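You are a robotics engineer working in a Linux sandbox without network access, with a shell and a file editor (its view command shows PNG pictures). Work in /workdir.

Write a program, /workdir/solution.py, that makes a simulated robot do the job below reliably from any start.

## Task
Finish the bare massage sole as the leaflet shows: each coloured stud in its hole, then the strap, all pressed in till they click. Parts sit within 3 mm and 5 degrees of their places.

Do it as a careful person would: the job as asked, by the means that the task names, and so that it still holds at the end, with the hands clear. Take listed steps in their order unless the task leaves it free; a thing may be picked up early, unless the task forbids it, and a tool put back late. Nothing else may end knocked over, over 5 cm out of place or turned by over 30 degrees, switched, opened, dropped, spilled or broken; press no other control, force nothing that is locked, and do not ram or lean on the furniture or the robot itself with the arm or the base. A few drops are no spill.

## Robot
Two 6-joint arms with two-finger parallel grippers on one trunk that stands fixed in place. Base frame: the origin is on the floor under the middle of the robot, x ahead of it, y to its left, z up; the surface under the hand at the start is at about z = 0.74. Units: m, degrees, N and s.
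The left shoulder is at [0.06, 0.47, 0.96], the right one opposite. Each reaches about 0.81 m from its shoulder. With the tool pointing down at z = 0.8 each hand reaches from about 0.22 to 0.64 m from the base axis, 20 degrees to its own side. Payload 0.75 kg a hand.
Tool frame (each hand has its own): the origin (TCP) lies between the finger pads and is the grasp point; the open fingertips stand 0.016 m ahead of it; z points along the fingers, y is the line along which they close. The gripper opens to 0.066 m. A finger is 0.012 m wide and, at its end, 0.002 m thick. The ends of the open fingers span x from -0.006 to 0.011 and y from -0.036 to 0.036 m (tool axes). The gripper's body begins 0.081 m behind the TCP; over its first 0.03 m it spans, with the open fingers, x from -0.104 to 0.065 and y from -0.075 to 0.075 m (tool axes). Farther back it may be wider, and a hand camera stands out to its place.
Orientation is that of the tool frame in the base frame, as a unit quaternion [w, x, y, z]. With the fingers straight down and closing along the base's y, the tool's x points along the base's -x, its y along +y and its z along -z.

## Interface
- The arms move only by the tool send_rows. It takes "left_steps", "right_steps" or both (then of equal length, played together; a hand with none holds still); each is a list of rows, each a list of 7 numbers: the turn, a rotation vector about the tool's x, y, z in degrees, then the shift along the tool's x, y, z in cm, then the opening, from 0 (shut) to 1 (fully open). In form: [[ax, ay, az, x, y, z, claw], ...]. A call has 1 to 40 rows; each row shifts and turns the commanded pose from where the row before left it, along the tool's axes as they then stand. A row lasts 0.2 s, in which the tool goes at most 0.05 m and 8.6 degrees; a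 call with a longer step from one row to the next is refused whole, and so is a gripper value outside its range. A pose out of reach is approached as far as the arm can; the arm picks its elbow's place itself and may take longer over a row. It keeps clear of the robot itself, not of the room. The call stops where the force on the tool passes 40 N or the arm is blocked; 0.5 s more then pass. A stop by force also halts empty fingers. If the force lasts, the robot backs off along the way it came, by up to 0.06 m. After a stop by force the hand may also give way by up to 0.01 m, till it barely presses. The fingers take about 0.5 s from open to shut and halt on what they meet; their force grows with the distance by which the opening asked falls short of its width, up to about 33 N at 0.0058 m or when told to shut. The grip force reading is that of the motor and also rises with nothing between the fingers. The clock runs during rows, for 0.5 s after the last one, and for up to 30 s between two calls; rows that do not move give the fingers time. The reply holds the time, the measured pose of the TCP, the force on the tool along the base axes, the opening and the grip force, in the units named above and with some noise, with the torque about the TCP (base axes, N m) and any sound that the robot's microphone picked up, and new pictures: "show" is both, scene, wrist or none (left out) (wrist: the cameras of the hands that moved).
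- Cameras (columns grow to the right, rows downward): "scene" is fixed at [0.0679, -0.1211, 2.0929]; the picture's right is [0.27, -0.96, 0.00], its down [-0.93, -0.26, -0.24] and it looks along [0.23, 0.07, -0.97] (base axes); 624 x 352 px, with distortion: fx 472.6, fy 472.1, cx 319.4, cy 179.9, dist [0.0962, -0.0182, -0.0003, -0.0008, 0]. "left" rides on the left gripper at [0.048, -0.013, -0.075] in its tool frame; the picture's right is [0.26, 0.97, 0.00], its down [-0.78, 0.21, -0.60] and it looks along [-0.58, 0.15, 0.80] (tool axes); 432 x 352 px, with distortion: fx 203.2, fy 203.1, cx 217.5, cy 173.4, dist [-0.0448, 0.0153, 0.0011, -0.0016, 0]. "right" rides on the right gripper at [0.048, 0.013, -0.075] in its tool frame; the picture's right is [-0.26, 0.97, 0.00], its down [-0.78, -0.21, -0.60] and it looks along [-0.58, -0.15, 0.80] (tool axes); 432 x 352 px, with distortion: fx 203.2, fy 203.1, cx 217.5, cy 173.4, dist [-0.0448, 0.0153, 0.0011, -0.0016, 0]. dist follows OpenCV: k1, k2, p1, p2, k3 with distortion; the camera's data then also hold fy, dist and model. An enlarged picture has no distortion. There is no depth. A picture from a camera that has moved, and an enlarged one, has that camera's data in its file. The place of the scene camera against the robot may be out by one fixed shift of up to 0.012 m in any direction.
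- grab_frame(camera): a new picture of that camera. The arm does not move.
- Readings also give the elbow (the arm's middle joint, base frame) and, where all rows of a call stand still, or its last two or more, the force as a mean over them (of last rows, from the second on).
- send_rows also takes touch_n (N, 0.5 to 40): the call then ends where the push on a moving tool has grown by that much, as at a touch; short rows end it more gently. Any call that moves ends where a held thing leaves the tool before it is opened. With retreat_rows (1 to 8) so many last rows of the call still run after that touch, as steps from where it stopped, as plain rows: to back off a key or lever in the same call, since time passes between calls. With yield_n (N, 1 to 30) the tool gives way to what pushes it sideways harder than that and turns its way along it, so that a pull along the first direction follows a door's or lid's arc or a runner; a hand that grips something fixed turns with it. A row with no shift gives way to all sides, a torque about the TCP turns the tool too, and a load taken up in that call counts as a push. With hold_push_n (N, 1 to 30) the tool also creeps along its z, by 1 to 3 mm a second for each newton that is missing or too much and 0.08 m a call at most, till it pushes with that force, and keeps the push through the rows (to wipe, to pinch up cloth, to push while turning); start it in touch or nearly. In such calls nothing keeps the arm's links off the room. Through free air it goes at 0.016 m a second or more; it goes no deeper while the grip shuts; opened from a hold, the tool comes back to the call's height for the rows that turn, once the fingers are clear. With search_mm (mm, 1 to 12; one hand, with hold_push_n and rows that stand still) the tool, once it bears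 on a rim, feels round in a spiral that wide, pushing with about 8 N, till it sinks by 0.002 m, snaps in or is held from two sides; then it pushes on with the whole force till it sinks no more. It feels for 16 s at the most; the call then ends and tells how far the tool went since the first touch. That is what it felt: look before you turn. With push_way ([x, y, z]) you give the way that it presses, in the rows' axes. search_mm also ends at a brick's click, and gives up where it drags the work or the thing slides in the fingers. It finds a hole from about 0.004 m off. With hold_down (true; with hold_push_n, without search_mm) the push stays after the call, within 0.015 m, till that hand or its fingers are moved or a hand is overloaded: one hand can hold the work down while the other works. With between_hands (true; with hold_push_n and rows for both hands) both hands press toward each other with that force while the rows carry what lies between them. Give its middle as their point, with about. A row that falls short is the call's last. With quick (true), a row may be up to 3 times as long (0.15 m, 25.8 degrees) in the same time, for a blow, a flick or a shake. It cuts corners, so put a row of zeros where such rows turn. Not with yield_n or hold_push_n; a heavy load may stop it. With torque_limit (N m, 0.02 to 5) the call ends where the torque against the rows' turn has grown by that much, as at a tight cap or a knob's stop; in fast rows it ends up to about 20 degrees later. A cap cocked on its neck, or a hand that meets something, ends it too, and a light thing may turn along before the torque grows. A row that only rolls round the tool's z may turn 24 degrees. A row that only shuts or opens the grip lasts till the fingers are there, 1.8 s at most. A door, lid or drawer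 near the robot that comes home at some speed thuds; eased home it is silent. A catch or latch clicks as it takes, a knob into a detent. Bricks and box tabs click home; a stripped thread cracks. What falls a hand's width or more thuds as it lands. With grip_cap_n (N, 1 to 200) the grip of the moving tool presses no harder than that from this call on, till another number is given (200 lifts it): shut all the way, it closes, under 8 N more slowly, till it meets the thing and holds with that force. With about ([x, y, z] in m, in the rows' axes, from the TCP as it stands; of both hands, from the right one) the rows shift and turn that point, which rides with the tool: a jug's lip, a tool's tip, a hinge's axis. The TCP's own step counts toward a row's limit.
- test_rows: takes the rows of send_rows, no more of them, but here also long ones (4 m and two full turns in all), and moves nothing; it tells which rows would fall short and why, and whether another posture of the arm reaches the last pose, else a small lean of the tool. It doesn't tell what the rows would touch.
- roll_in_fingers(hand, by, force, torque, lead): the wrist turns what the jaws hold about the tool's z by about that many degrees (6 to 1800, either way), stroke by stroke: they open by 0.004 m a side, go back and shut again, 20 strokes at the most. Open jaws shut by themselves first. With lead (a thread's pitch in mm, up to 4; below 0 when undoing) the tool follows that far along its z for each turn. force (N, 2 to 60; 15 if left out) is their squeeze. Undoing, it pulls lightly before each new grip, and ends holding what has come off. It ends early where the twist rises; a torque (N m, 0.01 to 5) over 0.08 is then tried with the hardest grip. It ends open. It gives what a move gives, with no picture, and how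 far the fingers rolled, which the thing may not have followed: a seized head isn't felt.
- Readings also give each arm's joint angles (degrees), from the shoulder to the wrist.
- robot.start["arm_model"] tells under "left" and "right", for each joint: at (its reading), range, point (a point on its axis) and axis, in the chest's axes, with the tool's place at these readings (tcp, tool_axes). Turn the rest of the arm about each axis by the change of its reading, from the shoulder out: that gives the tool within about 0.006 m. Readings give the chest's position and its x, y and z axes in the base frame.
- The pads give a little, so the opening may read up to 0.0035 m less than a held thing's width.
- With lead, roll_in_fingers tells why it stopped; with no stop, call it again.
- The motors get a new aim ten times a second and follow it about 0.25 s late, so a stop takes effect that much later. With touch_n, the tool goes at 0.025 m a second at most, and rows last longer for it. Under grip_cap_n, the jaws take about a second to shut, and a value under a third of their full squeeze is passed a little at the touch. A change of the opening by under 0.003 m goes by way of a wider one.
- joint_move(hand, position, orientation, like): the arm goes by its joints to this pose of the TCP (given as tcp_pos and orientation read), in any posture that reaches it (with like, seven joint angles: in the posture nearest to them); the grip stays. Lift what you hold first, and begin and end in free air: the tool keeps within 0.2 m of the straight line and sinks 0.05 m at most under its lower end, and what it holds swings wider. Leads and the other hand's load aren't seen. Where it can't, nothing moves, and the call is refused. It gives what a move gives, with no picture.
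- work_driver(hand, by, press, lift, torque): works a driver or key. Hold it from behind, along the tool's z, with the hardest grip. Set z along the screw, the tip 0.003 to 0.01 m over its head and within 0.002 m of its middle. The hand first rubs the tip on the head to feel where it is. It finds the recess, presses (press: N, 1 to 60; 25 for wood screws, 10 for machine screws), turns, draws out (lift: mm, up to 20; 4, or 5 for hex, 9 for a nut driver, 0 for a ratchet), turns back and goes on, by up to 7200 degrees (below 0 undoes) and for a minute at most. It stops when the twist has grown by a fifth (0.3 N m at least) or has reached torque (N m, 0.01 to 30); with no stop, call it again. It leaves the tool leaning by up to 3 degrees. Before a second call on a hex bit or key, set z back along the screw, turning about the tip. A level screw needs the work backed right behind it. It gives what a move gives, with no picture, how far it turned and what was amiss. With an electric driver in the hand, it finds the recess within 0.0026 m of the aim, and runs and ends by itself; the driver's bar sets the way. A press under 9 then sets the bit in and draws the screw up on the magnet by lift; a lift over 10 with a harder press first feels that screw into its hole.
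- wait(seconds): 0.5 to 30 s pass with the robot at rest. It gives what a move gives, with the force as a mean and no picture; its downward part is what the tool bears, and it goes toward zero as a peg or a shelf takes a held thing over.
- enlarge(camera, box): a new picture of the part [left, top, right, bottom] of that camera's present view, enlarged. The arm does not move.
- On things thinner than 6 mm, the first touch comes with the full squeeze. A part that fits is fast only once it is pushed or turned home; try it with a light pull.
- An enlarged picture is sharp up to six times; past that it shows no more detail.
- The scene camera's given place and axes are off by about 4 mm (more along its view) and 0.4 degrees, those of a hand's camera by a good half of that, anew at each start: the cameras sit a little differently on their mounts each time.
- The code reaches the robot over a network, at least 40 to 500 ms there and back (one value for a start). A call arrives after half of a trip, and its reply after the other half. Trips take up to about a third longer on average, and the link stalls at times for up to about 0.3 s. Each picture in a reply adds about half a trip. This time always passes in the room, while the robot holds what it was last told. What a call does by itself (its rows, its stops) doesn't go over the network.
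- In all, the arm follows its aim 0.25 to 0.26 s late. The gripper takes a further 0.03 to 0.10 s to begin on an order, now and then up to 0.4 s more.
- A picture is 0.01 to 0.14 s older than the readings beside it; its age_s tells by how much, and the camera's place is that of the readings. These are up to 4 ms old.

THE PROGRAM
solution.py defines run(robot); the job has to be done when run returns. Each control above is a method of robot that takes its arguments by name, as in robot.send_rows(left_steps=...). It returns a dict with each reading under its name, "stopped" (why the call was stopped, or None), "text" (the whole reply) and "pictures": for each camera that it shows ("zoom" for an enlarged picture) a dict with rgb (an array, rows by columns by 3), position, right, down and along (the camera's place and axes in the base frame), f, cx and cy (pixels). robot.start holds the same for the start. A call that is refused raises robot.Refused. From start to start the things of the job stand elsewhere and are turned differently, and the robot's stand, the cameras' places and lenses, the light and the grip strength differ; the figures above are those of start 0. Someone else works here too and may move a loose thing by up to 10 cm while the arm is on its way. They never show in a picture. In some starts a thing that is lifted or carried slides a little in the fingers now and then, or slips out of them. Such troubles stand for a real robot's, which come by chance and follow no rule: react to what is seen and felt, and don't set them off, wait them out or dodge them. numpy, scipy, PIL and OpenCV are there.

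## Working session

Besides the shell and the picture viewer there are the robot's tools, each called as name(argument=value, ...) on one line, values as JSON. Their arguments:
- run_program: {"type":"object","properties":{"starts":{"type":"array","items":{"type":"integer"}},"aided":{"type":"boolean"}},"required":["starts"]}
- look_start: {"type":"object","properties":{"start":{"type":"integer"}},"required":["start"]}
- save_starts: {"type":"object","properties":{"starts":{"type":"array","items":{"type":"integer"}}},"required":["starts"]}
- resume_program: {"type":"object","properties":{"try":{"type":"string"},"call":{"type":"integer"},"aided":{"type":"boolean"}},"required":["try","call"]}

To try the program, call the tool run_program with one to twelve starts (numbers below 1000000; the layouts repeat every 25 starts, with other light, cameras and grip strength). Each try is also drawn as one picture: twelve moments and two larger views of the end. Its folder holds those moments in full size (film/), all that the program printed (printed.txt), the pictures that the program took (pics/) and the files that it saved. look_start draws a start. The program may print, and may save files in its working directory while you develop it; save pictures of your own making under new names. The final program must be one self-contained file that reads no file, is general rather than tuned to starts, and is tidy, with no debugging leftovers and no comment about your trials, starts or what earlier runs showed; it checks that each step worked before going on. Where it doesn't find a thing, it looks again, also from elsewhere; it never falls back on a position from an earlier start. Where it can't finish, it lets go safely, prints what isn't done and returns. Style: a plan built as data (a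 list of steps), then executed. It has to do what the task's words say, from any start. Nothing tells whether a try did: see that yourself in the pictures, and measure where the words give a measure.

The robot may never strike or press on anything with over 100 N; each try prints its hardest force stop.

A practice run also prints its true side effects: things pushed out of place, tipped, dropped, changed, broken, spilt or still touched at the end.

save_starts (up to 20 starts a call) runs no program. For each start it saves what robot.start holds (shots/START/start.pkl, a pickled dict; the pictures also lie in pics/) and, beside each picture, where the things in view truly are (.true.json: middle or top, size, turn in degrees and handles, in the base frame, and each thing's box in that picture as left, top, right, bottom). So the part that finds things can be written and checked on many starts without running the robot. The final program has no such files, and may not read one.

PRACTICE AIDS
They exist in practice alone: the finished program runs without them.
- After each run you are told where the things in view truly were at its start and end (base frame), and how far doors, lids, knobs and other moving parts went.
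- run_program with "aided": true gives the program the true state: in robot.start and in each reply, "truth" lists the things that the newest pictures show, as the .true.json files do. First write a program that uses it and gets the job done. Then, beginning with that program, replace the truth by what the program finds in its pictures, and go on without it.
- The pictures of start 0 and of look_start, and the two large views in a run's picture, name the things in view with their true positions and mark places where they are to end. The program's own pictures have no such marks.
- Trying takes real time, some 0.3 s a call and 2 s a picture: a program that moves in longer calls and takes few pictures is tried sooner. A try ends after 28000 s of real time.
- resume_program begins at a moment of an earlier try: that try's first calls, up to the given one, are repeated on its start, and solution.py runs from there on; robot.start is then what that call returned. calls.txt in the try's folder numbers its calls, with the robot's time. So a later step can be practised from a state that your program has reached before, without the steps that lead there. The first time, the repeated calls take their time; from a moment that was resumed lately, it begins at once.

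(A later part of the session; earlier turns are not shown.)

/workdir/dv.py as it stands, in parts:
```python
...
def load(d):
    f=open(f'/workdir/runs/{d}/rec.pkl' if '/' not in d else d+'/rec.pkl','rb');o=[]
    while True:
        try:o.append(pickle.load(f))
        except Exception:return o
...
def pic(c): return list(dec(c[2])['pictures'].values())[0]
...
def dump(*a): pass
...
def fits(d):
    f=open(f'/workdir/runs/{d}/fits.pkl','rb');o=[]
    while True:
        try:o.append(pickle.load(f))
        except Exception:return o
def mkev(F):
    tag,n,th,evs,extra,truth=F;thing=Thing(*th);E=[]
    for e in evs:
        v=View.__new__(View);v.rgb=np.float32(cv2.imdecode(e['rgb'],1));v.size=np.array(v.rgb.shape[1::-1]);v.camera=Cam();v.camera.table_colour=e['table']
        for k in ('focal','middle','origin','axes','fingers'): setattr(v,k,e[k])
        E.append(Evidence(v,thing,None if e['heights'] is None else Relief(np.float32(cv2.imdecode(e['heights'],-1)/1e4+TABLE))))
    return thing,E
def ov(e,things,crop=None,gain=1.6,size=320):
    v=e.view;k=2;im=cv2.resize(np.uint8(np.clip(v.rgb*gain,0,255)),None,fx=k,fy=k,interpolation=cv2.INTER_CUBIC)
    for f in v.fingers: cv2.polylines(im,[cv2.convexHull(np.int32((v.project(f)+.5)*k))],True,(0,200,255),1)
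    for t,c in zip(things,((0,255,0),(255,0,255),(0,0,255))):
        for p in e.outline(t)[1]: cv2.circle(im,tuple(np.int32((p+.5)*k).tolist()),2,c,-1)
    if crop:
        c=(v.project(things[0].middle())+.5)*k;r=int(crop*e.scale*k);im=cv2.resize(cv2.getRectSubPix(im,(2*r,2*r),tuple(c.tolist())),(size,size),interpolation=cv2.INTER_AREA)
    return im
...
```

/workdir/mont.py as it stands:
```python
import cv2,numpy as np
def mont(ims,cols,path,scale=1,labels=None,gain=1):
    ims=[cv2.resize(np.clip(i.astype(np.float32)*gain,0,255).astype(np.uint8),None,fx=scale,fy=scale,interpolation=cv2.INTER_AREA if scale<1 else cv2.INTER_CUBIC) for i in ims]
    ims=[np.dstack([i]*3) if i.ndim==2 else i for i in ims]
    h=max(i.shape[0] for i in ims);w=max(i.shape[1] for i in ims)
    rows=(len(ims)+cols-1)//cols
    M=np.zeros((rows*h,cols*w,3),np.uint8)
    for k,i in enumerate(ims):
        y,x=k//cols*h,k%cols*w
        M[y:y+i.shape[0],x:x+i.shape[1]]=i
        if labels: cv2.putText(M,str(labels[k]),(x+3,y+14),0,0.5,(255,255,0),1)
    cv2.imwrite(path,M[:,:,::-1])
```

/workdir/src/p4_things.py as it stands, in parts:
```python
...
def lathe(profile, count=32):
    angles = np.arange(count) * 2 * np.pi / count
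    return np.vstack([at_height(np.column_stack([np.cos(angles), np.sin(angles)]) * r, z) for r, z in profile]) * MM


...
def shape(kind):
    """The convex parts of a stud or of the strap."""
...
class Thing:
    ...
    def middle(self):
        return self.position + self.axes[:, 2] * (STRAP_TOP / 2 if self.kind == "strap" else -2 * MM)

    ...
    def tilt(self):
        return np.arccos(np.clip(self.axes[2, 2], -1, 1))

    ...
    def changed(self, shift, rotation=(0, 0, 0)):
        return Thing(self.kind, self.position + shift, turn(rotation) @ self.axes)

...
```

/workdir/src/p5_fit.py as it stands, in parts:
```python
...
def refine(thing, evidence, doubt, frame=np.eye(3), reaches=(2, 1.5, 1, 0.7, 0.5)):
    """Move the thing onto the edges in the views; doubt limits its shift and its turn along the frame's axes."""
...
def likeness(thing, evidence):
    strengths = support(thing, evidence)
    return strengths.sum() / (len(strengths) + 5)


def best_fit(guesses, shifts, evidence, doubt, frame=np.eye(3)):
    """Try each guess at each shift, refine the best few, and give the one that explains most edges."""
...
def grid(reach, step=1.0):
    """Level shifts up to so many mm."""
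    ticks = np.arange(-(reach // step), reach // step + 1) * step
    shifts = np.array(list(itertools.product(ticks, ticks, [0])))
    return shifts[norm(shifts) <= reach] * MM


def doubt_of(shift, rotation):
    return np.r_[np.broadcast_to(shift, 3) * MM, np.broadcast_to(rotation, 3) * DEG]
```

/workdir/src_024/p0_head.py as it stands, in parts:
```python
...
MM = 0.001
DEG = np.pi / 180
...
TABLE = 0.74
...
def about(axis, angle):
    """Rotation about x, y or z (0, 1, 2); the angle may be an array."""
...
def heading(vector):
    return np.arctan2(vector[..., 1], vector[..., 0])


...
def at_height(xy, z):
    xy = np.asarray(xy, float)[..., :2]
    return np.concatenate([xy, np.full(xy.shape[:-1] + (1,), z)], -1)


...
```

```bash
cd /workdir && awk -F'[][]' '$2>=575 && $2<=600' runs/025_start105/log.txt | cut -c1-200; echo; grep -n "STEP ('strap" runs/025_start122/log.txt; sed -n "/STEP ('strap/,\$p" runs/025_start122/log.txt | grep -vE "search|carry.*980" | head -36 | cut -c1-200
```

```text
[575]     risen [ 1.8  1.8 30.8] [-1.4, -0.1, -9.1]
[575] STEP ('strap', (26, 0))
[575]   rated [(np.float64(11.9), 593, -2, 740)]
[575]     carry right [546.8 -53.8 864.7] level 0.78 q [ 40.3  43.9  66.1   5.2  34.9 -10.1]
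[577]     carry right [511.6  -2.2 854.2] level 0.78 q [ 56.6  54.4  51.2 -41.4  52.7  75.4]
[579]   inspect strap [593.8  -0.9 742.4] tilt 3.4 az 0.9 like [0.54, 0.44] | true-fit [ 3.3 -0.7 -2.8] tilt 0 yaw -91.0
[579]   route 11.7 right lean 50 to False [364.9  16.7 754. ] 0
[579]     carry right [571.7 -40.6 804.2] level 0.85 q [ 52.9  65.1  44.7 -56.4  52.6  73.9]
[581]   hover strap [595.    4.2 741.9] tilt 0.8 az 0.2 like [0.48] | true-fit [ 3.9  2.2 -2.4] tilt 0 yaw -92.0
[581]     shift [ 1.2  5.1 -0.4]
[581]       lower [ 1.  -1.7 34.9] [ 0.7 -0.7  0. ] [-8.2, -9.0, 8.0]
[582]       lower [ 6.2  2.1 33.2] [ 0.7 -2.3  0.1] [-13.5, -19.6, 18.6]
[583]       lower [ 3.4  3.  31.9] [ 0.2 -1.7  0.5] [12.7, 17.1, 19.0]
[584]       TEXT stopped in row 5 (right hand): the force on the tool passed its limit at 40 N (the readings are from after the stop); the commanded pose is now the measured one
[584] SETBACK stopped in row 5 (right hand): the force on the tool passed its limit at 40 N (the readings are from after the stop); the commanded pose is now the measured one
[584]     carry right [  60. -220.  980.] level 0.84 q [ 91.9 -17.7 124.1  -1.9  70.    3.7]
[591]     search 12.5 of 12
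[591]     search 16.5 of 16
[591] survey [ 464.7 -155.4    4.3] [399.8  28.5  -0.3] [('green', 586, 228, 754), ('green', 586, 195, 754)]
[591]     carry left [410.  212.6 902.3] level 0.78 q [-35.8  30.7  77.2   0.   87.9  -4.8]
[593]     carry left [306.2  39.2 902.3] level 0.78 q [-59.6  44.4  52.6   0.   98.7  -4.7]
[595]     carry left [424.8  96.9 902.3] level 0.78 q [-45.1  53.5  35.6   0.  106.7  -4.8]
[597]     carry left [518.1 222.6 902.3] level 0.78 q [-27.9  53.2  36.1  -0.  106.5  -4.9]
[599]     carry left [ 60. 220. 980.] level 0.78 q [-88.8 -18.3 124.6  -0.   74.5  -4.1]
[600]     carry right [ 410.  -212.6  902.3] level 0.78 q [37.6 29.5 79.5 -1.7 82.4  3. ]

769:[575] STEP ('strap', (26, 0))
[575] STEP ('strap', (26, 0))
[575]   rated [(np.float64(8.0), 633, -77, 740)]
[575]     carry right [ 576.8 -118.3  864.7] level 0.78 q [35.7 40.1 72.9 -2.3 32.8 -1.2]
[577]     carry right [553.1 -60.5 854.2] level 0.78 q [ 51.7  54.5  50.7 -44.2  58.9  79.5]
[579]   inspect strap [632.4 -76.2 742.1] tilt 2.8 az 53.5 like [0.49, 0.62] | true-fit [-3.4  1.5 -2.6] tilt 0 yaw 144.0
[579]   route 8.0 right lean 44 to False [419.5 -57.5 754. ] 0
[579]     carry right [588.3 -70.  805.1] level 0.87 q [ 31.5  53.8  63.9  43.5  32.  -50.3]
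[581]   hover strap [636.4 -77.7 742.1] tilt 0.5 az 54.5 like [0.53] | true-fit [ 0.7  0.4 -2.6] tilt 0 yaw 146.0
[581]     shift [ 4.1 -1.4 -0. ]
[581]       lower [-6.   2.2 25.8] [-0.3 -0.1 -0.1] [-1.9, -0.6, 7.1]
[582]       lower [-0.8  2.8 21.9] [ 0.4 -0.3  0.2] [-16.1, -7.4, 8.9]
[583]       lower [ 0.4 -2.7 -2.1] [-0.3  0.2 -0.1] [-11.9, -6.6, 5.6]
[584]     closed [-3.5  0.  -0.1] w 0.0 20.6
[584]     carry right [397.1 -97.8 806.6] level 0.83 q [  34.    46.9   77.7   42.    69.9 -102.3]
[586]     kept/slid 0.02 0.07 [-7.2  0.  -0.1] [-0.  25.6  0.1]
[586]   grip strap [418.2 -54.5 778.1] tilt 25.1 az 125.8 like [0.07] | true-fit [245.2 -34.1 -35.5] tilt 0 yaw 147.0
[586]     moved in hand [-7.2  0.  -0.1] [-0.  25.6  0.1] w 0.0 19.8
[586]     put lean 44
[586]       lower [ 0.3 -1.5 17.9] [ 0.  -0.  -0.3] [2.5, 1.1, 4.1]
[587]       lower [0.9 0.3 3.7] [-0.1  0.1  0.1] [-12.7, -10.1, 5.6]
[588]       lower [0.2 0.2 0.6] [-0.1 -0.2  0.1] [3.1, 1.4, 4.7]
[589]       TEXT stopped in row 2 (right hand): the force on the tool changed by as much as was asked; the commanded pose now lies on the row's line, as far along as the tool got
[589]     sunk [-0.   0.4  1. ] [-10.0, -6.5, 0.4]
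[591]     risen [-0.7  0.2 30.8] [11.1, 8.1, -8.2]
[591]     carry right [ 378.6 -128.3  859.6] level 0.88 q [ 46.5  18.  110.    8.5  27.  -22.8]
[593]     carry right [344.8 -24.2 859.6] level 0.78 q [ 68.2  41.3  69.  -28.7  69.8 100.4]
[595]   inspect strap [418.2 -69.5 739.7] tilt 1.0 az 111.0 like [0.03, 0.03] | true-fit [238.4  -7.6  -0.2] tilt 0 yaw 147.0
[595] SETBACK there is no strap part where it was expected
[600] survey [ 491.6 -250.9    3.6] [455.7 -70.7  -0.1] [('green', 641, 133, 754), ('green', 641, 99, 754), ('strap', 658, -79, 740)]
[600]   rated [(np.float64(8.6), 658, -79, 740)]
[600]     carry right [ 601.6 -119.3  864.7] level 0.78 q [34.  44.2 65.2 -1.  36.5 -3.5]
[602]     carry right [567.6 -59.4 842. ] level 0.78 q [ 52.4  57.4  51.2 -54.9  56.   87.6]
[604]   inspect strap [658.4 -76.6 742.2] tilt 2.3 az 57.7 like [0.43, 0.67] | true-fit [-1.2 -0.9 -2.7] tilt 0 yaw 147.0
[604]   route 8.8 right lean 50 to False [420.6 -82.7 754. ] 0
[604]     carry right [613.  -74.9 804.1] level 0.87 q [ 28.5  57.7  59.7  55.8  33.7 -65.2]
[606]   hover strap [656.6 -78.3 742.2] tilt 0.0 az 57.8 like [0.03] | true-fit [  7.4 -12.7 -12.7] tilt 89 yaw 115.0
```

```bash
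cd /workdir && cat > vf.py <<'E'
# vf.py run:a-b[:kind] ... : show fits
import dv
from dv import *
o=[];lab=[]
for a in sys.argv[1:]:
    d,r=a.split(':');lo,hi=map(int,r.split('-'))
    for F in fits(d):
        if not lo<=F[1]<=hi: continue
        th,E=mkev(F)
        if F[0]=='inspect': th=best_fit([Thing(*g) for g in F[4]],grid(13),E,doubt_of((3,3,1),3 if th.kind=='strap' else 15))
        for e in E: o.append(cv2.resize(ov(e,[th]),None,fx=.4,fy=.4,interpolation=cv2.INTER_AREA));lab.append(f'{d[-3:]} {F[1]} {F[0]} {likeness(th,[e]):.2f}')
mont(o[:16],4,'v/a.png',labels=lab)
E
python3 vf.py 025_start105:575-600 025_start122:630-680
```

```text
(no output)
```

View /workdir/v/a.png

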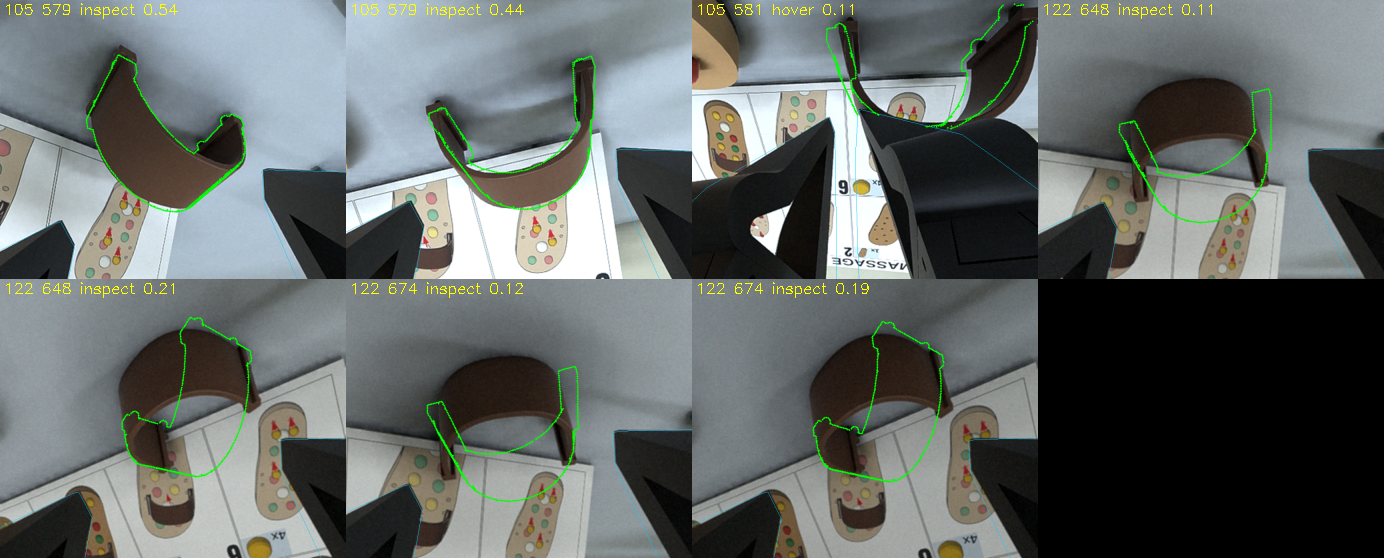

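```bash
cd /workdir && cat > c7.py <<'E'
import dv
from dv import *
np.set_printoptions(precision=2)
D=[]
for d in ('024_start24','024_start1','024_start4','024_start6','025_start105','025_start111','025_start122'):
    for F in fits(d):
        if F[0]=='inspect' and F[2][0]=='strap':
            th,E=mkev(F);f=best_fit([Thing(*g) for g in F[4]],grid(13),E,doubt_of((3,3,1),3))
            if likeness(f,E)>.4: D.append([f,E,d,F[1]])
names='a b z0 th w fw f0 f1 pr px fy power'.split();P=np.array([42.5,50,13.5,1.5,22,5,8,15,3,13,42.5,1.])
def mk(P):
    a,b,z0,th,w,fw,f0,f1,pr,px,fy,pw=P
    ar=lambda t,o:np.array([0,(a+o)*np.sign(np.cos(t))*abs(np.cos(t))**pw,z0+(b+o)*abs(np.sin(t))**pw])
    an=np.linspace(0,np.pi,17)
    band=[np.array([ar(t,o)+(s*w,0,0) for t in pair for o in(-th,th) for s in(-1,1)])*MM for pair in zip(an,an[1:])]
    feet=[np.array(list(itertools.product((-w,w),(y-fw,y+fw),(f0,f1))))*MM for y in(-fy,fy)]
    return band+feet+[lathe([(pr-1.2,0),(pr,1.3),(pr,f0)],12)+np.array([x,y,0])*MM for x in(-px,px) for y in(-42.5,42.5)]
def use(P): S=mk(P);dv.shape=lambda k:S
def score(): return np.mean([likeness(f,E) for f,E,*_ in D])
def refit():
    for e in D: e[0]=refine(e[0],e[1],doubt_of(3,3),reaches=(1.5,.8,.5))
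def show(): print([f'{(f.position[2]-TABLE)/MM:.1f}/{f.tilt()/DEG:.1f}' for f,*_ in D])
show();print(score())
# start from upright poses on their floors, fitted with loose reach
for e in D:
    f=e[0];fl=TABLE if f.position[2]<.748 else TABLE+.014;c=f.middle();e[0]=Thing('strap',at_height(c,fl),about(2,heading(f.axes[:,0])))
    e[0]=refine(e[0],e[1],doubt_of((3,3,.01),(.01,.01,3)),reaches=(3,3,3,2))
o=[ov(E[k],[f],58,size=450) for f,E,*_ in (D[0],D[4],D[7]) for k in(0,1)]
mont(o,3,'v/a.png')
pickle.dump([(f.position,f.axes,d,n) for f,E,d,n in D],open('strapD.pkl','wb'))
E
python3 c7.py
```

```text
['2.5/1.8', '15.5/2.7', '3.1/4.5', '16.6/0.8', '3.0/1.1', '2.2/0.8', '16.8/2.6', '2.4/3.4', '1.0/0.6', '17.0/2.5', '2.1/2.8', '2.2/2.3']
0.5428501517769292
```

View /workdir/v/a.png

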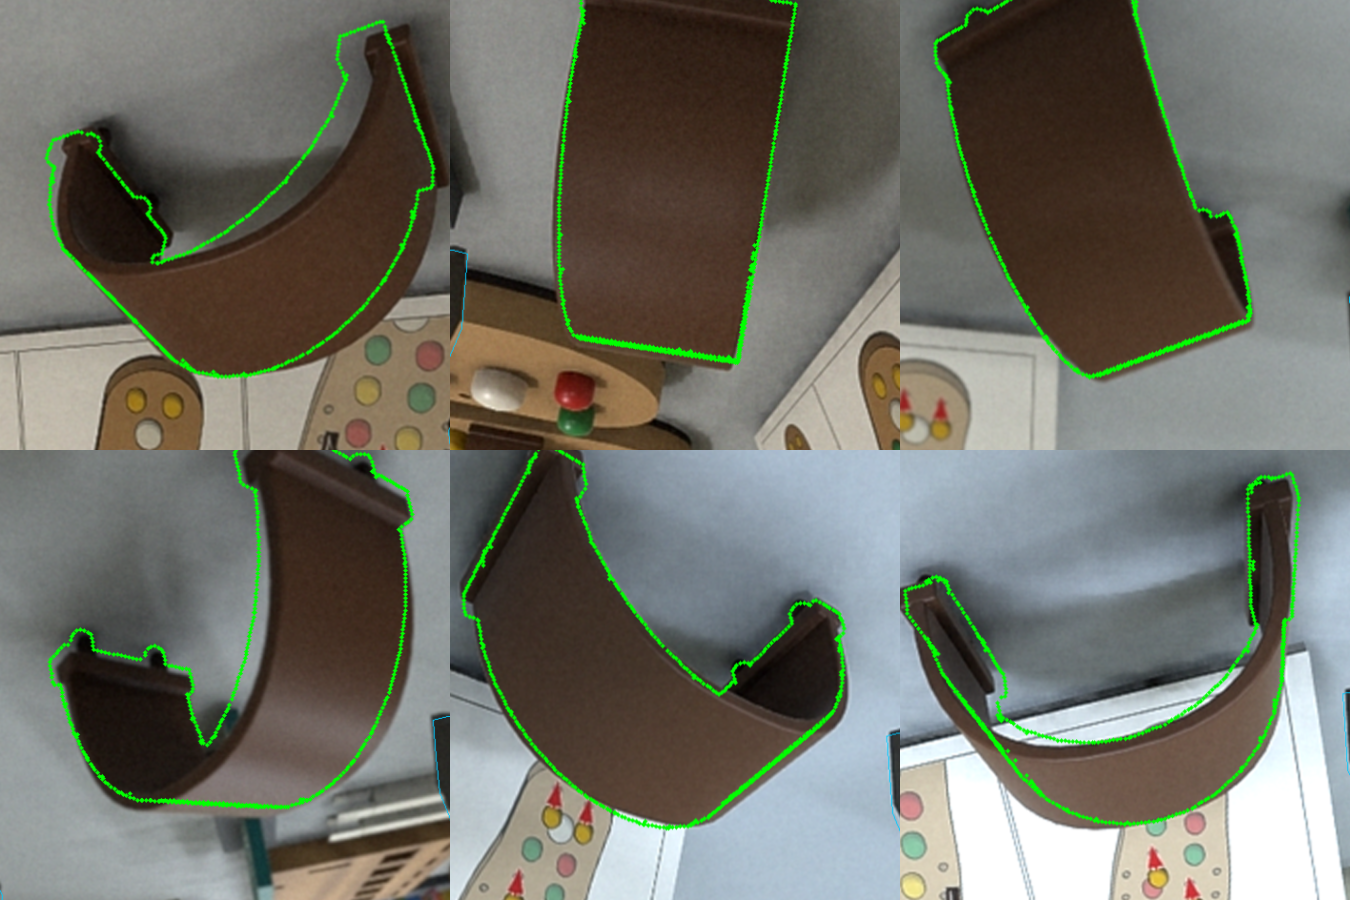

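```bash
cd /workdir && sed -i '/^show();print(score())/,$d' c7.py && cat > c8.py <<'E'
from c7 import *
def upr(search=False):
    for e in D:
        f=e[0];fl=TABLE if f.position[2]<.748 else TABLE+.014;g=Thing('strap',at_height(f.middle(),fl),about(2,heading(f.axes[:,0])));db=doubt_of((3,3,.1),(.05,.05,3))
        e[0]=best_fit([g.changed(0,(0,0,a*DEG)) for a in(-3,0,3)],grid(6),e[1],db) if search else refine(g,e[1],db,reaches=(1,.6,.5))
best=0
for pw in (.9,.8,.72,.65):
    Q=P.copy();Q[11]=pw;use(Q);upr(True);s=score();print(pw,s)
    if s>best: best,B,keep=s,Q,[e[0] for e in D]
P=B
for step in (1,.5,.5):
  for k,d in ((11,.03),(0,.6),(1,.6),(2,1.5),(3,.3),(4,.4),(5,.6),(6,.6),(7,.8),(8,.3),(10,.5)):
    for sg in(1,-1):
        Q=P.copy();Q[k]+=sg*d*step
        if k==2: Q[1]-=sg*d*step
        for e,f in zip(D,keep): e[0]=f
        use(Q);upr();s=score()
        if s>best: best,P,keep=s,Q,[e[0] for e in D];break
  print(best,dict(zip(names,P.round(2).tolist())),flush=True)
use(P)
for e,f in zip(D,keep): e[0]=f
mont([ov(E[k],[f],62,size=450) for f,E,*_ in (D[0],D[4],D[7]) for k in(0,1)],3,'v/a.png')
refit();show();print(score())
E
time python3 c8.py
```

```text
0.9 0.6263612966682642
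0.8 0.6765466475173051
0.72 0.635875717023478
0.65 0.5166749649348686
0.6938385490454215 {'a': 42.5, 'b': 50.0, 'z0': 13.5, 'th': 1.5, 'w': 21.6, 'fw': 4.4, 'f0': 8.6, 'f1': 14.2, 'pr': 2.7, 'px': 13.0, 'fy': 42.5, 'power': 0.8}
0.6995659786528052 {'a': 42.5, 'b': 48.95, 'z0': 14.25, 'th': 1.65, 'w': 21.8, 'fw': 4.4, 'f0': 8.6, 'f1': 14.2, 'pr': 2.7, 'px': 13.0, 'fy': 42.5, 'power': 0.78}
0.6998591200553452 {'a': 42.5, 'b': 48.95, 'z0': 14.25, 'th': 1.65, 'w': 21.6, 'fw': 4.4, 'f0': 8.6, 'f1': 13.8, 'pr': 2.7, 'px': 13.0, 'fy': 42.5, 'power': 0.78}
['0.5/0.5', '13.4/0.6', '0.1/0.4', '14.0/0.1', '-0.1/1.3', '-0.3/0.1', '13.9/0.1', '0.5/0.2', '-0.9/0.2', '13.7/0.2', '0.2/0.2', '0.3/0.3']
0.7054593878954901
real	1m16.753s
user	1m15.689s
sys	0m1.239s
```

View /workdir/v/a.png

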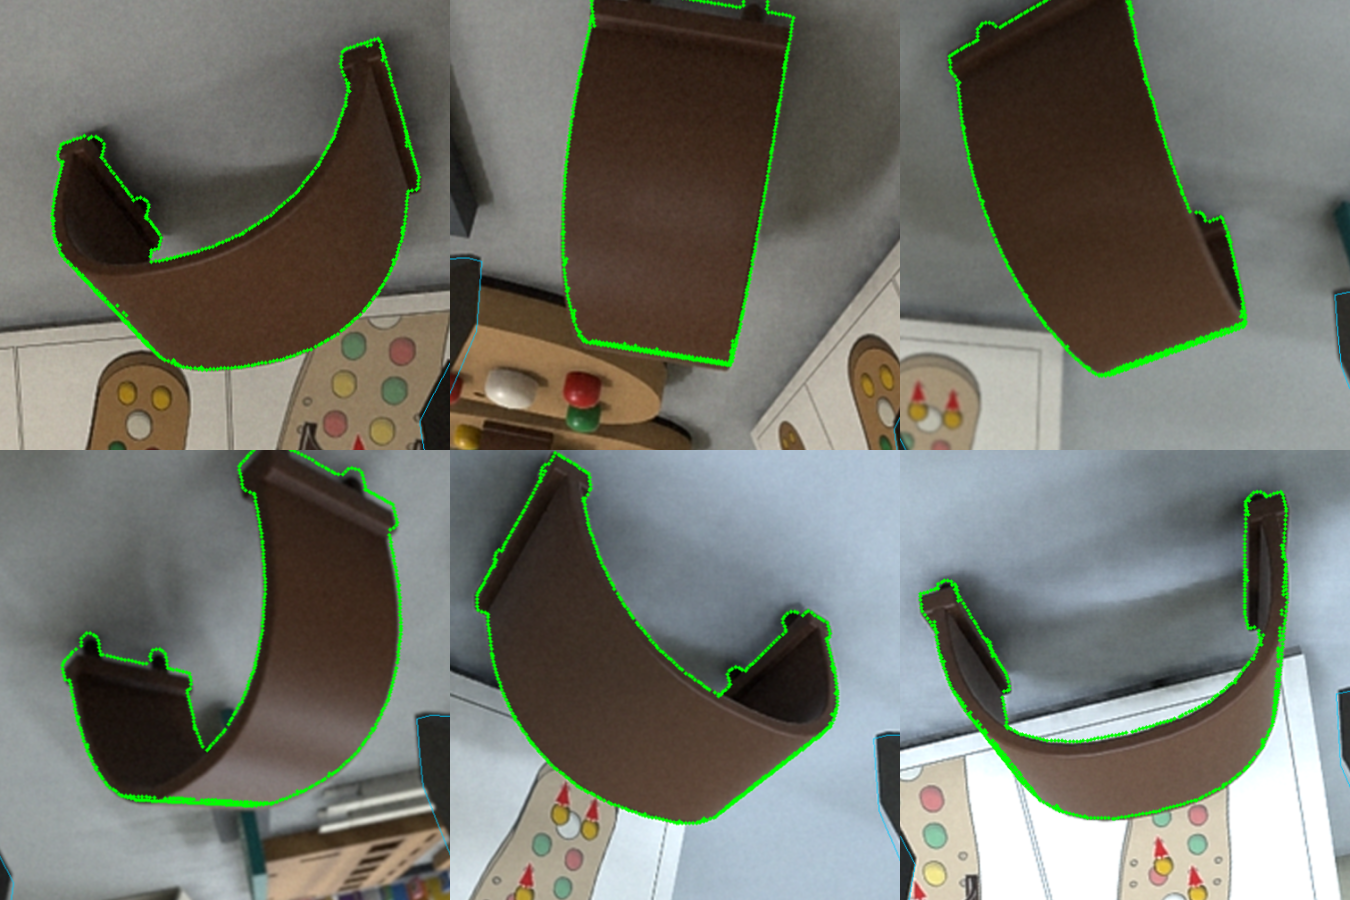

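```bash
cd /workdir && awk -F'[][]' '$2>=218 && $2<=240' runs/025_start111/log.txt | cut -c1-170; awk -F'[][]' '$2>=525 && $2<=530' runs/025_start111/log.txt | cut -c1-170;  python3 vf.py 025_start111:220-240 025_start100:104-104; python3 - <<'E'
from dv import *
R=load('025_start111');i=[i for i in range(520,535) if R[i][0]=='grab_frame'][0];a=cv2.imread('v/a.png');b=np.uint8(np.clip(pic(R[i])['rgb'][...,::-1]*1.6,0,255));h,w=a.shape[0]//2,a.shape[1]//4;a[h:,2*w:3*w]=cv2.resize(b,(w,h));cv2.imwrite('v/a.png',a)
E
```

```text
[218]     risen [ 1.6 -2.7 40.3] [6.6, -9.2, -6.5]
[218] STEP ('red', (-44, 19))
[218]   rated [(np.float64(1.1), 428, 32, 754)]
[218]     carry left [402.6  59.9 812.4] level 0.78 q [-50.6  33.3  94.2   2.6  29.3  -3.2]
[220]     carry left [466.9  75.4 793. ] level 0.81 q [-38.6  56.1  51.7 -16.2  74.5  99.3]
[222]   inspect red [428.3  30.7 749.9] tilt 158.7 az -73.8 like [0.63, 0.68] | true-fit [-3.1 -1.6 -0.3] tilt 160 yaw -137.0
[222]   route 34.2 right lean 29 to False [408.1 108.1 762.9] 90
[222]     carry left [ 60. 220. 980.] level 0.78 q [-89.8 -18.5 125.1   0.4  74.1   1.2]
[223]     carry right [428.5  22.5 786.2] level 0.78 q [ 46.3  51.2  66.5  30.3  44.3 113.8]
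[225]   hover red [428.9  30.8 750. ] tilt 158.8 az -73.6 like [0.59] | true-fit [-3.6 -1.7 -0.3] tilt 160 yaw -137.0
[225]     shift [0.6 0.1 0. ]
[225]       lower [-4.5 -1.2 26.5] [0.  0.4 0.3] [0.9, 1.8, 5.4]
[226]       lower [ 1.2 -0.9 16.9] [-0.   0.1 -0.1] [-12.5, -12.1, 6.2]
[227]       lower [1.3 3.9 9.2] [ 0.7 -0.1 -0.2] [-12.9, -13.7, 8.3]
[228]       lower [1.1 3.5 8.9] [ 0.8  0.1 -0.9] [16.4, 19.7, 6.6]
[229]       lower [0.7 2.8 8.8] [ 0.7 -0.1 -0.5] [11.4, 17.0, 8.3]
[230]       lower [-0.   1.7  9.1] [ 0.2 -0.2  0. ] [7.1, 12.2, 8.8]
[231]       lower [-0.   1.4  9.2] [ 0.2 -0.3  0.6] [7.9, 11.5, 16.9]
[232]       lower [0.7 1.3 8.7] [ 0.3  0.  -0.6] [-6.8, -4.7, 23.0]
[233]       lower [0.6 2.  8.9] [ 0.6 -0.4  0.3] [-9.1, -5.0, 27.3]
[235]     closed [-6.8  0.   5.2] w 0.0166 33.3
[235]     carry right [402.9  95.7 792.9] level 0.81 q [ 54.7  52.4  67.7  30.7  24.1 -23.1]
[236]       TEXT stopped in row 22 (right hand): the force on the tool passed its limit at 48 N (the readings are from after the stop); the commanded pose is now the meas
[236] SETBACK stopped in row 22 (right hand): the force on the tool passed its limit at 48 N (the readings are from after the stop); the commanded pose is now the measure
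[236]     carry right [355.5 142.6 793.1] level 0.81 q [64.3 55.7 60.4 -5.7 25.7 11.8]
[238]     kept/slid 0.65 0.66 [-1.6 -0.2  0.5] [ 0.2 -4.1  0.1]
[238]   grip red [365.7 156.9 791.6] tilt 88.9 az 59.7 like [0.65] | true-fit [-4.5 -1.8  0.4] tilt 90 yaw -30.0
[238]     moved in hand [-1.  -0.  -0.5] [ 0.  -0.2  0. ] w 0.0163 33.3
[238]     put lean 40
[238]       lower [ 2.7  2.2 26.8] [ 0.9 -0.7 -0.2] [-5.2, -14.5, 5.7]
[239]       lower [-1.4 -0.6 16. ] [-0.2  0.1  0.1] [-0.4, -1.5, 3.5]
[240]       lower [0.7 0.1 3.6] [ 0.   0.2 -0.1] [-8.8, -18.2, 6.2]
[525]     closed [ 0.8  0.  -0.6] w 0.0432 33.0
[525]     outlook [-80. -60.  50.] 2
[525]     carry left [ 379.5 -112.6  876.8] level 0.87 q [-57.2  53.9  43.3 -15.9  57.6  34.9]
[527]     plate 2 of 2 least 3
[527] SETBACK the sole is not where it was
[527]     carry left [443.4 119.  844.8] level 0.88 q [-48.7  27.8  99.   32.3  32.3 -56.8]
[529]     kept/slid 0.58 0.59 [-1.4 -0.3  0.9] [-0.6 -2.9 -1.4]
[529]   grip strap [440.8 117.6 776.2] tilt 0.9 az 76.1 like [0.58] | true-fit [-3.7 -1.1 -2.7] tilt 1 yaw -14.0
[529]     moved in hand [-0.4 -0.6  0.4] [-0.3 -0.6 -1.4] w 0.0432 32.9
[529]     put lean 29
[529]       lower [-3.6 -1.  20.8] [-0.9 -0.2  1.3] [1.8, -2.8, 5.1]
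[530]       lower [ 0.5  0.3 12.1] [-0.5 -0.3  0.5] [-8.4, 7.4, 3.7]
```

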